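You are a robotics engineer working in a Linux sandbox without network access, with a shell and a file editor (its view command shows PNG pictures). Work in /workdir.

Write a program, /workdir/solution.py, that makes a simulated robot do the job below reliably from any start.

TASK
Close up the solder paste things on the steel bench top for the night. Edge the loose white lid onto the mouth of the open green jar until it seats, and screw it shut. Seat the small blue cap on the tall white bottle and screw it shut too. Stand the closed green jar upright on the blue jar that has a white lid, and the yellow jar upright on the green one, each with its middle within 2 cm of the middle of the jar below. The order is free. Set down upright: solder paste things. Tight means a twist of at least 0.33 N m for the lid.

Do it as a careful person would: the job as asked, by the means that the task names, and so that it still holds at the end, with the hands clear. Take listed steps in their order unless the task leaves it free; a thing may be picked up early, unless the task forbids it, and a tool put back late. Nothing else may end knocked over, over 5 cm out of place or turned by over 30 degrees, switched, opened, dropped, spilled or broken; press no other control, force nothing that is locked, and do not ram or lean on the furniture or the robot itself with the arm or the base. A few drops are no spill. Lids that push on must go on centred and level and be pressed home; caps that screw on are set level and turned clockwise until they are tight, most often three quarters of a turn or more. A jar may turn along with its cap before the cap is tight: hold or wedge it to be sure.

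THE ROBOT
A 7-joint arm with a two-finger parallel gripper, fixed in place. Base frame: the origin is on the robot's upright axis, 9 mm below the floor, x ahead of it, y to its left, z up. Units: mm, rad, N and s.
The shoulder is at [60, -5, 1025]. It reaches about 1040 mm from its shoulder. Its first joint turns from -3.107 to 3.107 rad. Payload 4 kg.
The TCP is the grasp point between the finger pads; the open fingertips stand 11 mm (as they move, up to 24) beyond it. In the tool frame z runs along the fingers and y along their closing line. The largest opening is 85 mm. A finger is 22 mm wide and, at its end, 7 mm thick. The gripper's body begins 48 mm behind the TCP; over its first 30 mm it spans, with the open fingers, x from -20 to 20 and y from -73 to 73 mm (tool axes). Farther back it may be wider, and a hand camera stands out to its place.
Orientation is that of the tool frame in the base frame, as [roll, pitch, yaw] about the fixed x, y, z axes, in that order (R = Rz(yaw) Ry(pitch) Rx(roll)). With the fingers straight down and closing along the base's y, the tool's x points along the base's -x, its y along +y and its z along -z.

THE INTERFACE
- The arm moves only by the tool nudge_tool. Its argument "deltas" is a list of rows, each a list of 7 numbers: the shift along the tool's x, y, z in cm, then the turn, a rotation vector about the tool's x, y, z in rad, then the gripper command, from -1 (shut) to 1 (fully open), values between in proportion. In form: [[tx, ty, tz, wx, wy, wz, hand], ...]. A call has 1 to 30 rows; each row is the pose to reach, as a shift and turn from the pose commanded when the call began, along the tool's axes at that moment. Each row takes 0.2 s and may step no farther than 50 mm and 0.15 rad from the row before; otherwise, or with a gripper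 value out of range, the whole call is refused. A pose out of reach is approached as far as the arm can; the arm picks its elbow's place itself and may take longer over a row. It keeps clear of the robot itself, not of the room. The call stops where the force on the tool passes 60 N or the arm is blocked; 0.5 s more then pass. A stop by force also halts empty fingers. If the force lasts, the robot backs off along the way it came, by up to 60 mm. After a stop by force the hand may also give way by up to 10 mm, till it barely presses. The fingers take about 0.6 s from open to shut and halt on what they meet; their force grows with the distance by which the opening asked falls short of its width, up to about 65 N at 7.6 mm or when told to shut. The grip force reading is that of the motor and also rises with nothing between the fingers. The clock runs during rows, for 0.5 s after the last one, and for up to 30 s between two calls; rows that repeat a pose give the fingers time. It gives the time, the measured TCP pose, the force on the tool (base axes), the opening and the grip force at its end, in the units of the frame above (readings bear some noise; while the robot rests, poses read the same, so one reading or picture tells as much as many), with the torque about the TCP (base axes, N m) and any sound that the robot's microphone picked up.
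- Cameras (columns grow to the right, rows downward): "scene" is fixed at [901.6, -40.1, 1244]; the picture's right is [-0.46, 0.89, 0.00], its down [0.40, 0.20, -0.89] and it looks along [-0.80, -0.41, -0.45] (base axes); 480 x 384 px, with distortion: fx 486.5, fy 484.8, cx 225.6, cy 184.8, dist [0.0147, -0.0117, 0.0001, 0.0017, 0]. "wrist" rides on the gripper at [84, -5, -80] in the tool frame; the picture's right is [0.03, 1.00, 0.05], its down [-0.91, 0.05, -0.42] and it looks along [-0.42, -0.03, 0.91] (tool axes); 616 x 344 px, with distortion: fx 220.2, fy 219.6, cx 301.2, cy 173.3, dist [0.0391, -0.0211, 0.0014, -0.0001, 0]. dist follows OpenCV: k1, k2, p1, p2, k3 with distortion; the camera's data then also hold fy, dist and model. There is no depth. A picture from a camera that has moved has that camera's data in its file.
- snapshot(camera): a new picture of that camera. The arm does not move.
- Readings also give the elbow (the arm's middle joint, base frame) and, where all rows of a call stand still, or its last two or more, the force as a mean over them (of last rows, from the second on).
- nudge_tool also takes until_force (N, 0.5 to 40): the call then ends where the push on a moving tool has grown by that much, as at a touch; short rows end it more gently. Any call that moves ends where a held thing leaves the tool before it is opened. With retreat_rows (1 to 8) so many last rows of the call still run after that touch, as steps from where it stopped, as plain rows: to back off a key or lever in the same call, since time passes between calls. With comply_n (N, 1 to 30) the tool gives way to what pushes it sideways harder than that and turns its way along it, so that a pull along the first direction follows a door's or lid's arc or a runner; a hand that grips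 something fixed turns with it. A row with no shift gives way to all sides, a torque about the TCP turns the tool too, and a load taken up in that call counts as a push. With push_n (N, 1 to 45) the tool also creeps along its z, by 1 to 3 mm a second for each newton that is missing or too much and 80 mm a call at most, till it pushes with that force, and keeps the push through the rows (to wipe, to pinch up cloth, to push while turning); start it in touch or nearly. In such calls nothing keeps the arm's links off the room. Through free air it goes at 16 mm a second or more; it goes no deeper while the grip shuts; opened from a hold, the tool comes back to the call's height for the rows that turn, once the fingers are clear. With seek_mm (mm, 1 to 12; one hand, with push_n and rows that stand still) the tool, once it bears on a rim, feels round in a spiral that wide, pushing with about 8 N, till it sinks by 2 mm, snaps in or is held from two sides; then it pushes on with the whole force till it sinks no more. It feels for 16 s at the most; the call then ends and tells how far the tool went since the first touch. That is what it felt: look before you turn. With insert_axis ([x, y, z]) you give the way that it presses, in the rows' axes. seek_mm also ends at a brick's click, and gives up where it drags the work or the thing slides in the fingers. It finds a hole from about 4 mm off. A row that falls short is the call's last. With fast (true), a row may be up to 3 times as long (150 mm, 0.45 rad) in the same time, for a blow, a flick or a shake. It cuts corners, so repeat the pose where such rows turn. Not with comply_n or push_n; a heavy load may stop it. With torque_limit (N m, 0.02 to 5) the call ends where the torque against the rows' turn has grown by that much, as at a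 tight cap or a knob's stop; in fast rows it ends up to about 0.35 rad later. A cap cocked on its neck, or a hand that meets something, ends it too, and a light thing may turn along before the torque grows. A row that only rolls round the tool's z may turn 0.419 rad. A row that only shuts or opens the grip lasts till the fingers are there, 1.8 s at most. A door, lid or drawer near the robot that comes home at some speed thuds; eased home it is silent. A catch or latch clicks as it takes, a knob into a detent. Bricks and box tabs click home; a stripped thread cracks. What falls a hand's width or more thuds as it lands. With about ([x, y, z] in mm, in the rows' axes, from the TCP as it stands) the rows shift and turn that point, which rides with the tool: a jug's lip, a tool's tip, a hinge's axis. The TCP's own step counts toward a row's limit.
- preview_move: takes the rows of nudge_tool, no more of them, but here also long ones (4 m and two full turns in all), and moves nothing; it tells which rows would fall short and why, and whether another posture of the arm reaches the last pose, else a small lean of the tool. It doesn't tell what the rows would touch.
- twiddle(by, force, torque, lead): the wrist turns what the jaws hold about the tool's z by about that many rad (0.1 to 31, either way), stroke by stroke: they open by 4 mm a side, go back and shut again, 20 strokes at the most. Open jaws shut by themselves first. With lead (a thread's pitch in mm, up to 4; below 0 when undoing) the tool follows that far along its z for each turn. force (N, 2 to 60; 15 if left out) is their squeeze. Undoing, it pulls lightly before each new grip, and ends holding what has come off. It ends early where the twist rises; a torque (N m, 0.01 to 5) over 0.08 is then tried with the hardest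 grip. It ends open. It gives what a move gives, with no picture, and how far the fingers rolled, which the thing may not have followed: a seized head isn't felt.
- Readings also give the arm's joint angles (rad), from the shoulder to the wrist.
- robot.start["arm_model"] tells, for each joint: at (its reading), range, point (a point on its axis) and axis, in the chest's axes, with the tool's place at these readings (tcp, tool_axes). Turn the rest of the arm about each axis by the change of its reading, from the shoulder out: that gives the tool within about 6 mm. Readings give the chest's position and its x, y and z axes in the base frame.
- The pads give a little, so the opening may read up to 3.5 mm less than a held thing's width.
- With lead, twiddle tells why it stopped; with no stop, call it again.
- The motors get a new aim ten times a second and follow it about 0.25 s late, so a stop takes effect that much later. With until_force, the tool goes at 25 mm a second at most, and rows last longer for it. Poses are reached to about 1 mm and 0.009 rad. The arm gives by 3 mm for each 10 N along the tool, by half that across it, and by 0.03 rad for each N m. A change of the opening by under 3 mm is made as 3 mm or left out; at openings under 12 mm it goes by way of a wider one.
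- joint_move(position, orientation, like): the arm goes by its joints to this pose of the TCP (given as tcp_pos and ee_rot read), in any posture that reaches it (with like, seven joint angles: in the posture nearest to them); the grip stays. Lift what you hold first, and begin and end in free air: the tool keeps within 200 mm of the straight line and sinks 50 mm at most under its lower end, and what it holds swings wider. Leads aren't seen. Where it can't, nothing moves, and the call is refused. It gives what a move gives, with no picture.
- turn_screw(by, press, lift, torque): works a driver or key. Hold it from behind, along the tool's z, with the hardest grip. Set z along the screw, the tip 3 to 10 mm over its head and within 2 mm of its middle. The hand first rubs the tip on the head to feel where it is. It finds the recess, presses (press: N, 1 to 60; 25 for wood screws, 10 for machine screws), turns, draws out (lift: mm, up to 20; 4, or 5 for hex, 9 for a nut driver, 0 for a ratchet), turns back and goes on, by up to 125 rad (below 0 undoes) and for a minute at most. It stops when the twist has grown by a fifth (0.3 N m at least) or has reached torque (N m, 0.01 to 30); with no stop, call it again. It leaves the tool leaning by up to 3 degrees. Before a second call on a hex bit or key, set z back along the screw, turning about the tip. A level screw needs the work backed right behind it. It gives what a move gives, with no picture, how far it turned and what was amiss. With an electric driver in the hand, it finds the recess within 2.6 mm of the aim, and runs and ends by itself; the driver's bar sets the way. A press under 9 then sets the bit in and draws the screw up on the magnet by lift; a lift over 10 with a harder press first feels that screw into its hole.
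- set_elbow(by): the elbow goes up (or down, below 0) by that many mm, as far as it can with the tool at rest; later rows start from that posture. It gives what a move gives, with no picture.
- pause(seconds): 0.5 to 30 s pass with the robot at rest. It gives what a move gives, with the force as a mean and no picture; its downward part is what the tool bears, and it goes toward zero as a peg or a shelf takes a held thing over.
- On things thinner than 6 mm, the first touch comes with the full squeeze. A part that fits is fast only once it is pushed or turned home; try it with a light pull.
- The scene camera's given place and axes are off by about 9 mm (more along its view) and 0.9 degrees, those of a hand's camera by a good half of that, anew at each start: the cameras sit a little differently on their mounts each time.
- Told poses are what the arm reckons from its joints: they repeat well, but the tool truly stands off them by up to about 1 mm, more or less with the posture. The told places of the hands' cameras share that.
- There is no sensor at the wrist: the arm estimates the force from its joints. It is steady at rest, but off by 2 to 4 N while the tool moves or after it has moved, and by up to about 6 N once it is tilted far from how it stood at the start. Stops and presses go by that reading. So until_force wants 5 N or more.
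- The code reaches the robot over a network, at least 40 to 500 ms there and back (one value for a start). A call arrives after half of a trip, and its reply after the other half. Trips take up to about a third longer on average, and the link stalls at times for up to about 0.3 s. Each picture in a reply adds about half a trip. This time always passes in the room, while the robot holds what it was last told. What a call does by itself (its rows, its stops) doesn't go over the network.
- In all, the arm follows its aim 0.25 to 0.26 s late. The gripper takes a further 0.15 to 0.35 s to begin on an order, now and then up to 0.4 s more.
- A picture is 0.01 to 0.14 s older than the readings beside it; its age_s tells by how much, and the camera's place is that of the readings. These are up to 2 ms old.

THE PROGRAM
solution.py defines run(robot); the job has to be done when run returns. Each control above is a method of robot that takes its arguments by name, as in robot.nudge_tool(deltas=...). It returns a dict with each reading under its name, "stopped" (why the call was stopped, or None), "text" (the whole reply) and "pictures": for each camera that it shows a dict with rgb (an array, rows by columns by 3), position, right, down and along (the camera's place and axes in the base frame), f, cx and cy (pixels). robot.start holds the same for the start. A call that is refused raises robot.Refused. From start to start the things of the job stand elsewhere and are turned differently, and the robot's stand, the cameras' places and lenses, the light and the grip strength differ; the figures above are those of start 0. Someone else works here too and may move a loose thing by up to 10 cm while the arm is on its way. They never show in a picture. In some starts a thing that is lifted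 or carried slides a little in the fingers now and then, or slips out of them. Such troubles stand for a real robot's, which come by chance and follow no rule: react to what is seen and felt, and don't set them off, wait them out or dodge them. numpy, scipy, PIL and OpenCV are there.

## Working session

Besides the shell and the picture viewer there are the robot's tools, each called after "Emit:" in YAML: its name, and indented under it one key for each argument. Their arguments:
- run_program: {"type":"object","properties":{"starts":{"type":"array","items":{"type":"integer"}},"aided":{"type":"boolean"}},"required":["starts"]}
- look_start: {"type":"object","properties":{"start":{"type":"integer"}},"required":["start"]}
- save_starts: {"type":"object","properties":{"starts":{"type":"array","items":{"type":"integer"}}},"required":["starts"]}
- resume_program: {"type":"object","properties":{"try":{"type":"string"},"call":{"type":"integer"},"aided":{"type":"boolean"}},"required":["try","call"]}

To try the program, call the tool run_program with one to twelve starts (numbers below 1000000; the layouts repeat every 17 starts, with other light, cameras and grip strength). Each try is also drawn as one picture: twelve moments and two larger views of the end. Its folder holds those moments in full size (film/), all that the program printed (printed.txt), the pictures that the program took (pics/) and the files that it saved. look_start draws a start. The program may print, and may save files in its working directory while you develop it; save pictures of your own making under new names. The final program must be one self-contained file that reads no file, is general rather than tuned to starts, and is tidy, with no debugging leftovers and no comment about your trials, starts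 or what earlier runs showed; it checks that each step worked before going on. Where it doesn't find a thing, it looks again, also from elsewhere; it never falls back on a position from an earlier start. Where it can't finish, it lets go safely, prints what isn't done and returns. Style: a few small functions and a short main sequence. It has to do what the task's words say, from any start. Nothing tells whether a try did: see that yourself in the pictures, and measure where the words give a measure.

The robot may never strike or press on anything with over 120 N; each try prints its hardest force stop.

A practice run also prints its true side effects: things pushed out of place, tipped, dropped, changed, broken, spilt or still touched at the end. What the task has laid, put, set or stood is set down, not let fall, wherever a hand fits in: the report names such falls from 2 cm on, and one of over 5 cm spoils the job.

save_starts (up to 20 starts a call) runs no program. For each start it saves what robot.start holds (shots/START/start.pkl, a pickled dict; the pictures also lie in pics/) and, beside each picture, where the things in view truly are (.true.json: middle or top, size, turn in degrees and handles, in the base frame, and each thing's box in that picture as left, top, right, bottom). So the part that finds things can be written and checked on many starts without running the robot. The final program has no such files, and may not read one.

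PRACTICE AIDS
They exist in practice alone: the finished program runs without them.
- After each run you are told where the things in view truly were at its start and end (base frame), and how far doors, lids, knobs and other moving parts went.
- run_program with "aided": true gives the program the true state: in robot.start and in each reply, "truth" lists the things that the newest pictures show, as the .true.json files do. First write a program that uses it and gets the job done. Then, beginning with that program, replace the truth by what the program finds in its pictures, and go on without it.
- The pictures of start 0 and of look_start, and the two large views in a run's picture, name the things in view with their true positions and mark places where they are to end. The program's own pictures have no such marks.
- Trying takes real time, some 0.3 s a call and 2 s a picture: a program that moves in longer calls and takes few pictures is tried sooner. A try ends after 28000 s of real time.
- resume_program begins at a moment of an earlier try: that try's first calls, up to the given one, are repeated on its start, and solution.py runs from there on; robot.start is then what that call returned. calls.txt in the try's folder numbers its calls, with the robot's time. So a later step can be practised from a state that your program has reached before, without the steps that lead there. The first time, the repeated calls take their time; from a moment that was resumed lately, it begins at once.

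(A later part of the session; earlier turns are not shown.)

Emit:
run_program:
  starts: [30,17,22,28,12,37,38,41,42,43,48,50]
  aided: true

```text
start 30: the program ran to its end; ended at 930 s after 442 calls; force stops 0; side effects: none; picture: runs/019_start30/film.png
truly, at the start (base frame, mm): solder paste jar middle [293.0, -652.0, 892.0], turned -13.0 degrees; alcohol bottle middle [25.0, -599.0, 961.0], turned 17.0 degrees; solder paste jar middle [381.0, -378.0, 892.0], turned 176.0 degrees; solder paste jar middle [522.0, -385.0, 892.0], turned -11.0 degrees; lid middle [118.0, -372.0, 865.0], turned -15.0 degrees
truly, at the end (base frame, mm): solder paste jar middle [382.0, -378.0, 972.0], turned -159.0 degrees; alcohol bottle middle [25.0, -602.0, 961.0], turned -25.0 degrees; solder paste jar middle [381.0, -378.0, 892.0], turned 176.0 degrees; solder paste jar middle [382.0, -379.0, 1053.0], turned -72.0 degrees; lid middle [382.0, -379.0, 1087.0], turned -72.0 degrees; lid middle [382.0, -378.0, 1006.0], turned 142.0 degrees; lid middle [381.0, -378.0, 926.0], turned 176.0 degrees; paste mixer time dial middle [511.0, -559.0, 902.0], turned to -0.0 degrees (shut 0.0, open 180.0); paste mixer start button middle [406.0, -577.0, 909.0], slid to -0.0 (shut 0.0, open 4.0); paste mixer lid middle [527.0, -713.0, 1077.0], turned to -0.0 degrees (shut 0.0, open 85.0); paste mixer power switch middle [618.0, -548.0, 902.0], turned to 0.0 degrees (shut 0.0, open 90.0)
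truly, parts that move: viscometer spindle turns from 0 (shut) to 360 (open) degrees: 0 at the start, 0 to 0 on the way, 0 at the end; viscometer head slides from 0 (shut) to 60 (open) mm: 0 at the start, 0 to 0 on the way, 0 at the end; viscometer power switch turns from 0 (shut) to 90 (open) degrees: 0 at the start, 0 to 0 on the way, 0 at the end; paste mixer start button slides from 0 (shut) to 4 (open) mm: -0 at the start, -0 to -0 on the way, -0 at the end; paste mixer lid turns from 0 (shut) to 85 (open) degrees: -0 at the start, -0 to -0 on the way, -0 at the end; paste mixer time dial turns from 0 (shut) to 180 (open) degrees: -0 at the start, -0 to -0 on the way, -0 at the end; spatulas drawer slides from 0 (shut) to 388 (open) mm: 0 at the start, 0 to 0 on the way, 0 at the end; paste mixer power switch turns from 0 (shut) to 90 (open) degrees: 0 at the start, 0 to 0 on the way, 0 at the end
The cap is screwed on with about 0.69 N m.
Trouble: the open jar is not under the hand.
Trouble: the open jar is not standing where it was.
The lid is screwed on with about 0.41 N m.
The green jar stands on the blue jar, 1 mm off its middle.
The yellow jar stands on the green jar, 1 mm off its middle.

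start 17: the program ran to its end; ended at 653 s after 397 calls; force stops 0; side effects: none; picture: runs/019_start17/film.png
truly, at the start (base frame, mm): solder paste jar middle [340.0, -525.0, 792.0], turned -172.0 degrees; alcohol bottle middle [17.0, -586.0, 853.0], turned 75.0 degrees; solder paste jar middle [429.0, -358.0, 792.0], turned 160.0 degrees; solder paste jar middle [542.0, -359.0, 792.0], turned -2.0 degrees; lid middle [174.0, -348.0, 768.0], turned 26.0 degrees; viscometer spindle middle [114.0, -748.0, 989.0], turned to 0.0 degrees (shut 0.0, open 360.0); lid middle [215.0, -458.0, 765.0], turned -28.0 degrees; viscometer head middle [116.0, -794.0, 1079.0], slid to 0.0 (shut 0.0, open 52.0)
truly, at the end (base frame, mm): solder paste jar middle [429.0, -358.0, 862.0], turned 93.0 degrees; alcohol bottle middle [14.0, -585.0, 853.0], turned 32.0 degrees; solder paste jar middle [429.0, -358.0, 792.0], turned 160.0 degrees; solder paste jar middle [429.0, -357.0, 933.0], turned 65.0 degrees; lid middle [429.0, -357.0, 963.0], turned 65.0 degrees; lid middle [429.0, -358.0, 892.0], turned -29.0 degrees; paste mixer lid middle [506.0, -714.0, 954.0], turned to -0.0 degrees (shut 0.0, open 85.0); paste mixer time dial middle [494.0, -578.0, 801.0], turned to 0.0 degrees (shut 0.0, open 180.0); paste mixer start button middle [401.0, -593.0, 807.0], slid to -0.0 (shut 0.0, open 4.0); paste mixer power switch middle [587.0, -570.0, 801.0], turned to 0.0 degrees (shut 0.0, open 90.0)
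truly, parts that move: viscometer spindle turns from 0 (shut) to 360 (open) degrees: 0 at the start, 0 to 0 on the way, 0 at the end; viscometer head slides from 0 (shut) to 52 (open) mm: 0 at the start, 0 to 0 on the way, 0 at the end; viscometer power switch turns from 0 (shut) to 90 (open) degrees: 0 at the start, 0 to 0 on the way, 0 at the end; paste mixer start button slides from 0 (shut) to 4 (open) mm: -0 at the start, -0 to -0 on the way, -0 at the end; paste mixer lid turns from 0 (shut) to 85 (open) degrees: -0 at the start, -0 to -0 on the way, -0 at the end; paste mixer time dial turns from 0 (shut) to 180 (open) degrees: 0 at the start, 0 to 0 on the way, 0 at the end; paste mixer power switch turns from 0 (shut) to 90 (open) degrees: 0 at the start, 0 to 0 on the way, 0 at the end; spatulas drawer slides from 0 (shut) to 340 (open) mm: 0 at the start, 0 to 0 on the way, 0 at the end
The cap is screwed on with about 0.45 N m.
Trouble: the open jar is not in the fingers.
The lid is screwed on with about 0.46 N m.
The green jar stands on the blue jar, 1 mm off its middle.
The yellow jar stands on the green jar, 1 mm off its middle.

start 22: the program ran to its end; ended at 960 s after 486 calls; force stops 0; side effects: none; picture: runs/019_start22/film.png
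truly, at the start (base frame, mm): solder paste jar middle [283.0, -563.0, 805.0], turned -114.0 degrees; alcohol bottle middle [-16.0, -560.0, 867.0], turned 2.0 degrees; solder paste jar middle [315.0, -457.0, 805.0], turned 159.0 degrees; solder paste jar middle [436.0, -436.0, 805.0], turned 10.0 degrees; lid middle [315.0, -457.0, 835.0], turned 159.0 degrees; lid middle [436.0, -436.0, 835.0], turned 10.0 degrees; lid middle [42.0, -426.0, 781.0], turned -12.0 degrees
truly, at the end (base frame, mm): alcohol bottle middle [-19.0, -557.0, 867.0], turned -69.0 degrees; solder paste jar middle [316.0, -459.0, 949.0], turned 49.0 degrees; lid middle [316.0, -459.0, 980.0], turned 49.0 degrees; paste mixer start button middle [403.0, -619.0, 820.0], slid to -0.0 (shut 0.0, open 4.0); paste mixer lid middle [508.0, -744.0, 971.0], turned to -0.0 degrees (shut 0.0, open 85.0); viscometer spindle middle [106.0, -772.0, 1007.0], turned to 0.0 degrees (shut 0.0, open 360.0); viscometer head middle [107.0, -819.0, 1099.0], slid to 0.0 (shut 0.0, open 54.0); paste mixer time dial middle [498.0, -605.0, 814.0], turned to -0.0 degrees (shut 0.0, open 180.0); lid middle [-19.0, -557.0, 957.0], turned 83.0 degrees; viscometer power switch middle [100.0, -682.0, 814.0], turned to 0.0 degrees (shut 0.0, open 90.0); paste mixer power switch middle [593.0, -599.0, 814.0], turned to 0.0 degrees (shut 0.0, open 90.0)
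truly, parts that move: viscometer spindle turns from 0 (shut) to 360 (open) degrees: 0 at the start, 0 to 0 on the way, 0 at the end; viscometer head slides from 0 (shut) to 54 (open) mm: 0 at the start, 0 to 0 on the way, 0 at the end; viscometer power switch turns from 0 (shut) to 90 (open) degrees: 0 at the start, 0 to 0 on the way, 0 at the end; paste mixer start button slides from 0 (shut) to 4 (open) mm: -0 at the start, -0 to -0 on the way, -0 at the end; paste mixer time dial turns from 0 (shut) to 180 (open) degrees: -0 at the start, -0 to -0 on the way, -0 at the end; paste mixer lid turns from 0 (shut) to 85 (open) degrees: -0 at the start, -0 to -0 on the way, -0 at the end; spatulas drawer slides from 0 (shut) to 348 (open) mm: 0 at the start, 0 to 0 on the way, 0 at the end; paste mixer power switch turns from 0 (shut) to 90 (open) degrees: 0 at the start, 0 to 0 on the way, 0 at the end
The cap is screwed on with about 0.64 N m.
The lid is screwed on with about 0.48 N m.
The green jar stands on the blue jar, 0 mm off its middle.
Trouble: the yellow jar is not in the fingers.
Trouble: the yellow jar is not standing where it was.
The yellow jar stands on the green jar, 1 mm off its middle.

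start 28: the program ran to its end; ended at 635 s after 350 calls; force stops 0; side effects: none; picture: runs/019_start28/film.png
truly, at the start (base frame, mm): solder paste jar middle [717.0, -277.0, 868.0], turned -149.0 degrees; alcohol bottle middle [350.0, -417.0, 935.0], turned 40.0 degrees; solder paste jar middle [653.0, 13.0, 868.0], turned -130.0 degrees; solder paste jar middle [756.0, 128.0, 868.0], turned 60.0 degrees; lid middle [463.0, -178.0, 842.0], turned 23.0 degrees; viscometer spindle middle [664.0, -462.0, 1087.0], turned to 0.0 degrees (shut 0.0, open 360.0); viscometer power switch middle [588.0, -402.0, 878.0], turned to 0.0 degrees (shut 0.0, open 90.0); lid middle [595.0, -235.0, 838.0], turned 24.0 degrees; viscometer head middle [703.0, -496.0, 1187.0], slid to 0.0 (shut 0.0, open 58.0)
truly, at the end (base frame, mm): solder paste jar middle [654.0, 12.0, 946.0], turned 141.0 degrees; alcohol bottle middle [346.0, -418.0, 935.0], turned -7.0 degrees; solder paste jar middle [653.0, 13.0, 868.0], turned -130.0 degrees; solder paste jar middle [654.0, 10.0, 1025.0], turned 51.0 degrees; lid middle [654.0, 10.0, 1058.0], turned 51.0 degrees; lid middle [654.0, 12.0, 979.0], turned -137.0 degrees; lid middle [653.0, 13.0, 901.0], turned -130.0 degrees; paste mixer start button middle [757.0, -112.0, 884.0], slid to -0.0 (shut 0.0, open 4.0); paste mixer lid middle [935.0, -119.0, 1048.0], turned to -0.0 degrees (shut 0.0, open 85.0); paste mixer time dial middle [816.0, -26.0, 878.0], turned to -0.0 degrees (shut 0.0, open 180.0); paste mixer power switch middle [880.0, 56.0, 878.0], turned to 0.0 degrees (shut 0.0, open 90.0); viscometer spindle middle [664.0, -462.0, 1087.0], turned to 0.0 degrees (shut 0.0, open 360.0); viscometer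 power switch middle [588.0, -402.0, 878.0], turned to 0.0 degrees (shut 0.0, open 90.0); viscometer head middle [703.0, -496.0, 1187.0], slid to 0.0 (shut 0.0, open 58.0)
truly, parts that move: viscometer spindle turns from 0 (shut) to 360 (open) degrees: 0 at the start, 0 to 0 on the way, 0 at the end; viscometer power switch turns from 0 (shut) to 90 (open) degrees: 0 at the start, 0 to 0 on the way, 0 at the end; viscometer head slides from 0 (shut) to 58 (open) mm: 0 at the start, 0 to 0 on the way, 0 at the end; paste mixer start button slides from 0 (shut) to 4 (open) mm: -0 at the start, -0 to -0 on the way, -0 at the end; paste mixer time dial turns from 0 (shut) to 180 (open) degrees: -0 at the start, -0 to -0 on the way, -0 at the end; paste mixer lid turns from 0 (shut) to 85 (open) degrees: -0 at the start, -0 to -0 on the way, -0 at the end; paste mixer power switch turns from 0 (shut) to 90 (open) degrees: 0 at the start, 0 to 0 on the way, 0 at the end; spatulas drawer slides from 0 (shut) to 378 (open) mm: 0 at the start, 0 to 0 on the way, 0 at the end
The cap is screwed on with about 0.47 N m.
Trouble: the open jar is not in the fingers.
The lid is screwed on with about 0.46 N m.
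The green jar stands on the blue jar, 1 mm off its middle.
The yellow jar stands on the green jar, 3 mm off its middle.

start 12: the program ran to its end; ended at 589 s after 320 calls; force stops 0; side effects: none; picture: runs/019_start12/film.png
truly, at the start (base frame, mm): solder paste jar middle [488.0, -274.0, 868.0], turned -116.0 degrees; alcohol bottle middle [318.0, -435.0, 936.0], turned 154.0 degrees; solder paste jar middle [572.0, -145.0, 868.0], turned -146.0 degrees; solder paste jar middle [676.0, -57.0, 868.0], turned 22.0 degrees; lid middle [325.0, -301.0, 841.0], turned -6.0 degrees; lid middle [467.0, -376.0, 838.0], turned -12.0 degrees; viscometer power switch middle [462.0, -537.0, 878.0], turned to 0.0 degrees (shut 0.0, open 90.0); viscometer spindle middle [525.0, -612.0, 1088.0], turned to 0.0 degrees (shut 0.0, open 360.0)
truly, at the end (base frame, mm): solder paste jar middle [573.0, -144.0, 946.0], turned -150.0 degrees; alcohol bottle middle [318.0, -433.0, 936.0], turned 109.0 degrees; solder paste jar middle [572.0, -145.0, 868.0], turned -146.0 degrees; solder paste jar middle [572.0, -144.0, 1025.0], turned -53.0 degrees; lid middle [572.0, -144.0, 1059.0], turned -53.0 degrees; lid middle [573.0, -144.0, 980.0], turned 54.0 degrees; lid middle [572.0, -145.0, 901.0], turned -146.0 degrees; paste mixer time dial middle [764.0, -214.0, 878.0], turned to -0.0 degrees (shut 0.0, open 180.0); paste mixer start button middle [689.0, -287.0, 884.0], slid to -0.0 (shut 0.0, open 4.0); paste mixer lid middle [862.0, -330.0, 1049.0], turned to -0.0 degrees (shut 0.0, open 85.0); paste mixer power switch middle [844.0, -147.0, 878.0], turned to 0.0 degrees (shut 0.0, open 90.0)
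truly, parts that move: viscometer power switch turns from 0 (shut) to 90 (open) degrees: 0 at the start, 0 to 0 on the way, 0 at the end; viscometer spindle turns from 0 (shut) to 360 (open) degrees: 0 at the start, 0 to 0 on the way, 0 at the end; viscometer head slides from 0 (shut) to 59 (open) mm: 0 at the start, 0 to 0 on the way, 0 at the end; paste mixer start button slides from 0 (shut) to 4 (open) mm: -0 at the start, -0 to -0 on the way, -0 at the end; paste mixer time dial turns from 0 (shut) to 180 (open) degrees: -0 at the start, -0 to -0 on the way, -0 at the end; paste mixer lid turns from 0 (shut) to 85 (open) degrees: -0 at the start, -0 to -0 on the way, -0 at the end; paste mixer power switch turns from 0 (shut) to 90 (open) degrees: 0 at the start, 0 to 0 on the way, 0 at the end; spatulas drawer slides from 0 (shut) to 380 (open) mm: 0 at the start, 0 to 0 on the way, 0 at the end
The cap is screwed on with about 0.63 N m.
The lid is screwed on with about 0.49 N m.
The green jar stands on the blue jar, 1 mm off its middle.
The yellow jar stands on the green jar, 1 mm off its middle.

start 37: the program ran to its end; ended at 565 s after 303 calls; force stops 0; side effects: none; picture: runs/019_start37/film.png
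truly, at the start (base frame, mm): solder paste jar middle [549.0, -444.0, 854.0], turned -145.0 degrees; alcohol bottle middle [234.0, -374.0, 921.0], turned 39.0 degrees; solder paste jar middle [559.0, -156.0, 854.0], turned -161.0 degrees; solder paste jar middle [646.0, -58.0, 854.0], turned 61.0 degrees; lid middle [355.0, -315.0, 828.0], turned 0.0 degrees
truly, at the end (base frame, mm): solder paste jar middle [560.0, -156.0, 932.0], turned 136.0 degrees; alcohol bottle middle [232.0, -375.0, 921.0], turned 22.0 degrees; solder paste jar middle [559.0, -156.0, 854.0], turned -161.0 degrees; solder paste jar middle [559.0, -157.0, 1009.0], turned -23.0 degrees; lid middle [559.0, -157.0, 1042.0], turned -23.0 degrees; lid middle [560.0, -156.0, 965.0], turned -180.0 degrees; lid middle [559.0, -156.0, 887.0], turned -161.0 degrees; paste mixer start button middle [729.0, -238.0, 871.0], slid to -0.0 (shut 0.0, open 4.0); paste mixer lid middle [904.0, -260.0, 1032.0], turned to -0.0 degrees (shut 0.0, open 85.0); paste mixer time dial middle [795.0, -158.0, 864.0], turned to -0.0 degrees (shut 0.0, open 180.0); paste mixer power switch middle [865.0, -83.0, 864.0], turned to 0.0 degrees (shut 0.0, open 90.0); viscometer spindle middle [607.0, -574.0, 1071.0], turned to 0.0 degrees (shut 0.0, open 360.0)
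truly, parts that move: viscometer spindle turns from 0 (shut) to 360 (open) degrees: 0 at the start, 0 to 0 on the way, 0 at the end; viscometer head slides from 0 (shut) to 58 (open) mm: 0 at the start, 0 to 0 on the way, 0 at the end; viscometer power switch turns from 0 (shut) to 90 (open) degrees: 0 at the start, 0 to 0 on the way, 0 at the end; paste mixer start button slides from 0 (shut) to 4 (open) mm: -0 at the start, -0 to -0 on the way, -0 at the end; paste mixer time dial turns from 0 (shut) to 180 (open) degrees: -0 at the start, -0 to -0 on the way, -0 at the end; spatulas drawer slides from 0 (shut) to 374 (open) mm: 0 at the start, 0 to 0 on the way, 0 at the end; paste mixer power switch turns from 0 (shut) to 90 (open) degrees: 0 at the start, 0 to 0 on the way, 0 at the end; paste mixer lid turns from 0 (shut) to 85 (open) degrees: -0 at the start, -0 to -0 on the way, -0 at the end
The cap is screwed on with about 0.59 N m.
The lid is screwed on with about 0.49 N m.
The green jar stands on the blue jar, 1 mm off its middle.
The yellow jar stands on the green jar, 0 mm off its middle.

start 38: the program ran to its end; ended at 1003 s after 575 calls; force stops 0; side effects: none; picture: runs/019_start38/film.png
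truly, at the start (base frame, mm): solder paste jar middle [344.0, -590.0, 767.0], turned -136.0 degrees; alcohol bottle middle [144.0, -668.0, 828.0], turned 40.0 degrees; solder paste jar middle [390.0, -484.0, 767.0], turned 150.0 degrees; solder paste jar middle [504.0, -516.0, 767.0], turned -9.0 degrees; viscometer spindle middle [-23.0, -741.0, 963.0], turned to 0.0 degrees (shut 0.0, open 360.0); viscometer head middle [-29.0, -786.0, 1051.0], slid to 0.0 (shut 0.0, open 52.0); lid middle [150.0, -414.0, 744.0], turned -53.0 degrees
truly, at the end (base frame, mm): solder paste jar middle [392.0, -487.0, 837.0], turned -51.0 degrees; alcohol bottle middle [140.0, -676.0, 828.0], turned -84.0 degrees; solder paste jar middle [391.0, -486.0, 767.0], turned 150.0 degrees; solder paste jar middle [392.0, -487.0, 907.0], turned -72.0 degrees; lid middle [392.0, -487.0, 937.0], turned -72.0 degrees; paste mixer power switch middle [470.0, -655.0, 777.0], turned to 0.0 degrees (shut 0.0, open 90.0); paste mixer lid middle [365.0, -780.0, 928.0], turned to -0.0 degrees (shut 0.0, open 85.0); paste mixer time dial middle [378.0, -646.0, 777.0], turned to 0.0 degrees (shut 0.0, open 180.0); paste mixer start button middle [285.0, -643.0, 782.0], slid to -0.0 (shut 0.0, open 4.0); lid middle [140.0, -676.0, 914.0], turned 180.0 degrees
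truly, parts that move: viscometer spindle turns from 0 (shut) to 360 (open) degrees: 0 at the start, 0 to 0 on the way, 0 at the end; viscometer head slides from 0 (shut) to 52 (open) mm: 0 at the start, 0 to 0 on the way, 0 at the end; paste mixer time dial turns from 0 (shut) to 180 (open) degrees: 0 at the start, 0 to 0 on the way, 0 at the end; paste mixer power switch turns from 0 (shut) to 90 (open) degrees: 0 at the start, 0 to 0 on the way, 0 at the end; paste mixer lid turns from 0 (shut) to 85 (open) degrees: -0 at the start, -0 to -0 on the way, -0 at the end; spatulas drawer slides from 0 (shut) to 337 (open) mm: 0 at the start, 0 to 0 on the way, 0 at the end; viscometer power switch turns from 0 (shut) to 90 (open) degrees: 0 at the start, 0 to 0 on the way, 0 at the end; paste mixer start button slides from 0 (shut) to 4 (open) mm: -0 at the start, -0 to -0 on the way, -0 at the end
The cap is screwed on with about 0.31 N m.
Not done: getting the cap tight.
Trouble: the open jar is not in the fingers.
Trouble: the open jar is not standing where it was.
Trouble: the hand met something on its way to the open jar.
Trouble: the open jar is not in the fingers.
The lid is screwed on with about 0.39 N m.
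The green jar stands on the blue jar, 1 mm off its middle.
The yellow jar stands on the green jar, 0 mm off its middle.

start 41: the program ran to its end; ended at 661 s after 402 calls; force stops 0; side effects: none; picture: runs/019_start41/film.png
truly, at the start (base frame, mm): solder paste jar middle [532.0, -407.0, 821.0], turned 123.0 degrees; alcohol bottle middle [338.0, -497.0, 885.0], turned 7.0 degrees; solder paste jar middle [533.0, -213.0, 821.0], turned -166.0 degrees; solder paste jar middle [622.0, -139.0, 821.0], turned 26.0 degrees; lid middle [304.0, -347.0, 797.0], turned 42.0 degrees; lid middle [422.0, -418.0, 794.0], turned 31.0 degrees; lid middle [533.0, -213.0, 853.0], turned -166.0 degrees; viscometer spindle middle [562.0, -592.0, 1027.0], turned to 0.0 degrees (shut 0.0, open 360.0); viscometer power switch middle [501.0, -524.0, 831.0], turned to 0.0 degrees (shut 0.0, open 90.0); viscometer head middle [592.0, -629.0, 1121.0], slid to 0.0 (shut 0.0, open 55.0)
truly, at the end (base frame, mm): solder paste jar middle [534.0, -212.0, 895.0], turned 103.0 degrees; alcohol bottle middle [335.0, -497.0, 885.0], turned -35.0 degrees; solder paste jar middle [533.0, -213.0, 821.0], turned -166.0 degrees; solder paste jar middle [534.0, -212.0, 969.0], turned -68.0 degrees; lid middle [534.0, -212.0, 1000.0], turned -68.0 degrees; lid middle [534.0, -212.0, 926.0], turned 139.0 degrees; lid middle [533.0, -213.0, 853.0], turned -166.0 degrees; paste mixer start button middle [705.0, -284.0, 837.0], slid to -0.0 (shut 0.0, open 4.0); paste mixer lid middle [868.0, -319.0, 991.0], turned to -0.0 degrees (shut 0.0, open 85.0); paste mixer time dial middle [773.0, -214.0, 831.0], turned to 0.0 degrees (shut 0.0, open 180.0); paste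 mixer power switch middle [846.0, -149.0, 831.0], turned to 0.0 degrees (shut 0.0, open 90.0); viscometer spindle middle [562.0, -592.0, 1027.0], turned to 0.0 degrees (shut 0.0, open 360.0); lid middle [335.0, -497.0, 976.0], turned 173.0 degrees; viscometer head middle [592.0, -629.0, 1121.0], slid to 0.0 (shut 0.0, open 55.0)
truly, parts that move: viscometer spindle turns from 0 (shut) to 360 (open) degrees: 0 at the start, 0 to 0 on the way, 0 at the end; viscometer power switch turns from 0 (shut) to 90 (open) degrees: 0 at the start, 0 to 0 on the way, 0 at the end; viscometer head slides from 0 (shut) to 55 (open) mm: 0 at the start, 0 to 0 on the way, 0 at the end; paste mixer start button slides from 0 (shut) to 4 (open) mm: -0 at the start, -0 to -0 on the way, -0 at the end; paste mixer time dial turns from 0 (shut) to 180 (open) degrees: 0 at the start, 0 to 0 on the way, 0 at the end; paste mixer lid turns from 0 (shut) to 85 (open) degrees: -0 at the start, -0 to -0 on the way, -0 at the end; spatulas drawer slides from 0 (shut) to 354 (open) mm: 0 at the start, 0 to 0 on the way, 0 at the end; paste mixer power switch turns from 0 (shut) to 90 (open) degrees: 0 at the start, 0 to 0 on the way, 0 at the end
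The cap is screwed on with about 0.63 N m.
The lid is screwed on with about 0.75 N m.
Trouble: the green jar is not in the fingers.
Trouble: the green jar is not standing where it was.
The green jar stands on the blue jar, 1 mm off its middle.
The yellow jar stands on the green jar, 1 mm off its middle.

start 42: the program ran to its end; ended at 615 s after 317 calls; force stops 0; side effects: none; picture: runs/019_start42/film.png
truly, at the start (base frame, mm): solder paste jar middle [274.0, -588.0, 775.0], turned -155.0 degrees; alcohol bottle middle [35.0, -526.0, 836.0], turned -20.0 degrees; solder paste jar middle [373.0, -522.0, 775.0], turned 151.0 degrees; solder paste jar middle [502.0, -526.0, 775.0], turned 3.0 degrees; lid middle [373.0, -522.0, 805.0], turned 151.0 degrees; lid middle [502.0, -526.0, 805.0], turned 3.0 degrees
truly, at the end (base frame, mm): solder paste jar middle [373.0, -522.0, 846.0], turned -140.0 degrees; alcohol bottle middle [32.0, -525.0, 836.0], turned -64.0 degrees; solder paste jar middle [373.0, -522.0, 775.0], turned 151.0 degrees; solder paste jar middle [373.0, -522.0, 916.0], turned -6.0 degrees; lid middle [373.0, -522.0, 946.0], turned -6.0 degrees; lid middle [373.0, -522.0, 876.0], turned 98.0 degrees; paste mixer lid middle [361.0, -817.0, 937.0], turned to -0.0 degrees (shut 0.0, open 85.0); lid middle [373.0, -522.0, 805.0], turned 151.0 degrees; paste mixer time dial middle [367.0, -681.0, 785.0], turned to 0.0 degrees (shut 0.0, open 180.0); paste mixer start button middle [273.0, -684.0, 790.0], slid to -0.0 (shut 0.0, open 4.0); paste mixer power switch middle [461.0, -685.0, 785.0], turned to 0.0 degrees (shut 0.0, open 90.0); lid middle [32.0, -525.0, 924.0], turned 162.0 degrees; viscometer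 spindle middle [-31.0, -799.0, 973.0], turned to 0.0 degrees (shut 0.0, open 360.0); viscometer head middle [-35.0, -845.0, 1062.0], slid to 0.0 (shut 0.0, open 52.0)
truly, parts that move: viscometer spindle turns from 0 (shut) to 360 (open) degrees: 0 at the start, 0 to 0 on the way, 0 at the end; viscometer head slides from 0 (shut) to 52 (open) mm: 0 at the start, 0 to 0 on the way, 0 at the end; paste mixer start button slides from 0 (shut) to 4 (open) mm: -0 at the start, -0 to -0 on the way, -0 at the end; paste mixer time dial turns from 0 (shut) to 180 (open) degrees: 0 at the start, 0 to 0 on the way, 0 at the end; paste mixer power switch turns from 0 (shut) to 90 (open) degrees: 0 at the start, 0 to 0 on the way, 0 at the end; paste mixer lid turns from 0 (shut) to 85 (open) degrees: -0 at the start, -0 to -0 on the way, -0 at the end; spatulas drawer slides from 0 (shut) to 340 (open) mm: 0 at the start, 0 to 0 on the way, 0 at the end; viscometer power switch turns from 0 (shut) to 90 (open) degrees: 0 at the start, 0 to 0 on the way, 0 at the end
The cap is screwed on with about 0.67 N m.
The lid is screwed on with about 0.59 N m.
The green jar stands on the blue jar, 0 mm off its middle.
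The yellow jar stands on the green jar, 1 mm off its middle.

start 43: the program ran to its end; ended at 585 s after 316 calls; force stops 0; side effects: none; picture: runs/019_start43/film.png
truly, at the start (base frame, mm): solder paste jar middle [357.0, -497.0, 881.0], turned -1.0 degrees; alcohol bottle middle [-2.0, -459.0, 950.0], turned 172.0 degrees; solder paste jar middle [426.0, -368.0, 881.0], turned -177.0 degrees; solder paste jar middle [556.0, -374.0, 881.0], turned -6.0 degrees; lid middle [426.0, -368.0, 915.0], turned -177.0 degrees; lid middle [556.0, -374.0, 915.0], turned -6.0 degrees
truly, at the end (base frame, mm): solder paste jar middle [426.0, -368.0, 961.0], turned -39.0 degrees; alcohol bottle middle [-1.0, -458.0, 950.0], turned 124.0 degrees; solder paste jar middle [426.0, -368.0, 881.0], turned -177.0 degrees; solder paste jar middle [425.0, -368.0, 1041.0], turned -67.0 degrees; lid middle [425.0, -368.0, 1074.0], turned -67.0 degrees; lid middle [426.0, -368.0, 995.0], turned -149.0 degrees; lid middle [426.0, -368.0, 915.0], turned -177.0 degrees; paste mixer time dial middle [546.0, -552.0, 892.0], turned to 0.0 degrees (shut 0.0, open 180.0); paste mixer start button middle [441.0, -571.0, 898.0], slid to -0.0 (shut 0.0, open 4.0); paste mixer power switch middle [651.0, -541.0, 892.0], turned to 0.0 degrees (shut 0.0, open 90.0); paste mixer lid middle [562.0, -705.0, 1064.0], turned to -0.0 degrees (shut 0.0, open 85.0)
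truly, parts that move: paste mixer start button slides from 0 (shut) to 4 (open) mm: -0 at the start, -0 to -0 on the way, -0 at the end; paste mixer time dial turns from 0 (shut) to 180 (open) degrees: 0 at the start, 0 to 0 on the way, 0 at the end; viscometer spindle turns from 0 (shut) to 360 (open) degrees: 0 at the start, 0 to 0 on the way, 0 at the end; paste mixer lid turns from 0 (shut) to 85 (open) degrees: -0 at the start, -0 to -0 on the way, -0 at the end; viscometer head slides from 0 (shut) to 59 (open) mm: 0 at the start, 0 to 0 on the way, 0 at the end; viscometer power switch turns from 0 (shut) to 90 (open) degrees: 0 at the start, 0 to 0 on the way, 0 at the end; paste mixer power switch turns from 0 (shut) to 90 (open) degrees: 0 at the start, 0 to 0 on the way, 0 at the end; spatulas drawer slides from 0 (shut) to 384 (open) mm: 0 at the start, 0 to 0 on the way, 0 at the end
The cap is screwed on with about 0.57 N m.
The lid is screwed on with about 0.69 N m.
The green jar stands on the blue jar, 1 mm off its middle.
The yellow jar stands on the green jar, 0 mm off its middle.

start 48: the program ran to its end; ended at 613 s after 370 calls; force stops 0; side effects: none; picture: runs/019_start48/film.png
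truly, at the start (base frame, mm): solder paste jar middle [585.0, -272.0, 885.0], turned -3.0 degrees; alcohol bottle middle [268.0, -355.0, 955.0], turned 32.0 degrees; solder paste jar middle [565.0, -99.0, 885.0], turned -143.0 degrees; solder paste jar middle [666.0, -1.0, 885.0], turned 28.0 degrees; lid middle [337.0, -256.0, 859.0], turned 2.0 degrees; lid middle [482.0, -329.0, 855.0], turned 103.0 degrees; viscometer spindle middle [596.0, -562.0, 1111.0], turned to 0.0 degrees (shut 0.0, open 360.0); lid middle [565.0, -99.0, 920.0], turned -143.0 degrees; viscometer power switch middle [523.0, -493.0, 896.0], turned to 0.0 degrees (shut 0.0, open 90.0); viscometer head middle [632.0, -600.0, 1213.0], slid to 0.0 (shut 0.0, open 60.0)
truly, at the end (base frame, mm): solder paste jar middle [566.0, -99.0, 966.0], turned -123.0 degrees; alcohol bottle middle [269.0, -354.0, 955.0], turned -10.0 degrees; solder paste jar middle [565.0, -100.0, 885.0], turned -143.0 degrees; solder paste jar middle [566.0, -99.0, 1047.0], turned -40.0 degrees; lid middle [566.0, -99.0, 1081.0], turned -40.0 degrees; lid middle [566.0, -99.0, 1000.0], turned 170.0 degrees; lid middle [565.0, -100.0, 919.0], turned -143.0 degrees; paste mixer start button middle [726.0, -213.0, 902.0], slid to -0.0 (shut 0.0, open 4.0); paste mixer time dial middle [794.0, -130.0, 896.0], turned to 0.0 degrees (shut 0.0, open 180.0); paste mixer lid middle [906.0, -237.0, 1071.0], turned to -0.0 degrees (shut 0.0, open 85.0); paste mixer power switch middle [868.0, -53.0, 896.0], turned to 0.0 degrees (shut 0.0, open 90.0)
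truly, parts that move: viscometer spindle turns from 0 (shut) to 360 (open) degrees: 0 at the start, 0 to 0 on the way, 0 at the end; viscometer power switch turns from 0 (shut) to 90 (open) degrees: 0 at the start, 0 to 0 on the way, 0 at the end; viscometer head slides from 0 (shut) to 60 (open) mm: 0 at the start, 0 to 0 on the way, 0 at the end; paste mixer start button slides from 0 (shut) to 4 (open) mm: -0 at the start, -0 to -0 on the way, -0 at the end; paste mixer time dial turns from 0 (shut) to 180 (open) degrees: 0 at the start, 0 to 0 on the way, 0 at the end; paste mixer lid turns from 0 (shut) to 85 (open) degrees: -0 at the start, -0 to -0 on the way, -0 at the end; spatulas drawer slides from 0 (shut) to 388 (open) mm: 0 at the start, 0 to 0 on the way, 0 at the end; paste mixer power switch turns from 0 (shut) to 90 (open) degrees: 0 at the start, 0 to 0 on the way, 0 at the end
The cap is screwed on with about 0.50 N m.
The lid is screwed on with about 0.28 N m.
Not done: getting the lid tight.
The green jar stands on the blue jar, 1 mm off its middle.
The yellow jar stands on the green jar, 1 mm off its middle.

start 50: the program ran to its end; ended at 528 s after 321 calls; force stops 0; side effects: none; picture: runs/019_start50/film.png
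truly, at the start (base frame, mm): solder paste jar middle [558.0, -327.0, 801.0], turned 7.0 degrees; alcohol bottle middle [287.0, -500.0, 863.0], turned 14.0 degrees; solder paste jar middle [533.0, -173.0, 801.0], turned -139.0 degrees; solder paste jar middle [632.0, -118.0, 801.0], turned 47.0 degrees; lid middle [316.0, -318.0, 777.0], turned 68.0 degrees; viscometer spindle middle [497.0, -601.0, 1001.0], turned to 0.0 degrees (shut 0.0, open 360.0)
truly, at the end (base frame, mm): solder paste jar middle [533.0, -173.0, 872.0], turned -31.0 degrees; alcohol bottle middle [284.0, -498.0, 863.0], turned -35.0 degrees; solder paste jar middle [533.0, -173.0, 801.0], turned -139.0 degrees; solder paste jar middle [534.0, -173.0, 944.0], turned -26.0 degrees; lid middle [534.0, -173.0, 974.0], turned -26.0 degrees; lid middle [533.0, -173.0, 903.0], turned -157.0 degrees; lid middle [533.0, -173.0, 831.0], turned -139.0 degrees; paste mixer lid middle [802.0, -346.0, 965.0], turned to -0.0 degrees (shut 0.0, open 85.0); paste mixer time dial middle [714.0, -241.0, 810.0], turned to -0.0 degrees (shut 0.0, open 180.0); paste mixer start button middle [645.0, -307.0, 816.0], slid to -0.0 (shut 0.0, open 4.0); paste mixer power switch middle [786.0, -180.0, 810.0], turned to 0.0 degrees (shut 0.0, open 90.0)
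truly, parts that move: viscometer spindle turns from 0 (shut) to 360 (open) degrees: 0 at the start, 0 to 0 on the way, 0 at the end; viscometer head slides from 0 (shut) to 53 (open) mm: 0 at the start, 0 to 0 on the way, 0 at the end; viscometer power switch turns from 0 (shut) to 90 (open) degrees: 0 at the start, 0 to 0 on the way, 0 at the end; paste mixer start button slides from 0 (shut) to 4 (open) mm: -0 at the start, -0 to -0 on the way, -0 at the end; paste mixer lid turns from 0 (shut) to 85 (open) degrees: -0 at the start, -0 to -0 on the way, -0 at the end; paste mixer time dial turns from 0 (shut) to 180 (open) degrees: -0 at the start, -0 to -0 on the way, -0 at the end; spatulas drawer slides from 0 (shut) to 344 (open) mm: 0 at the start, 0 to 0 on the way, 0 at the end; paste mixer power switch turns from 0 (shut) to 90 (open) degrees: 0 at the start, 0 to 0 on the way, 0 at the end
The cap is screwed on with about 0.39 N m.
The lid is screwed on with about 0.50 N m.
The green jar stands on the blue jar, 0 mm off its middle.
The yellow jar stands on the green jar, 1 mm off its middle.
```

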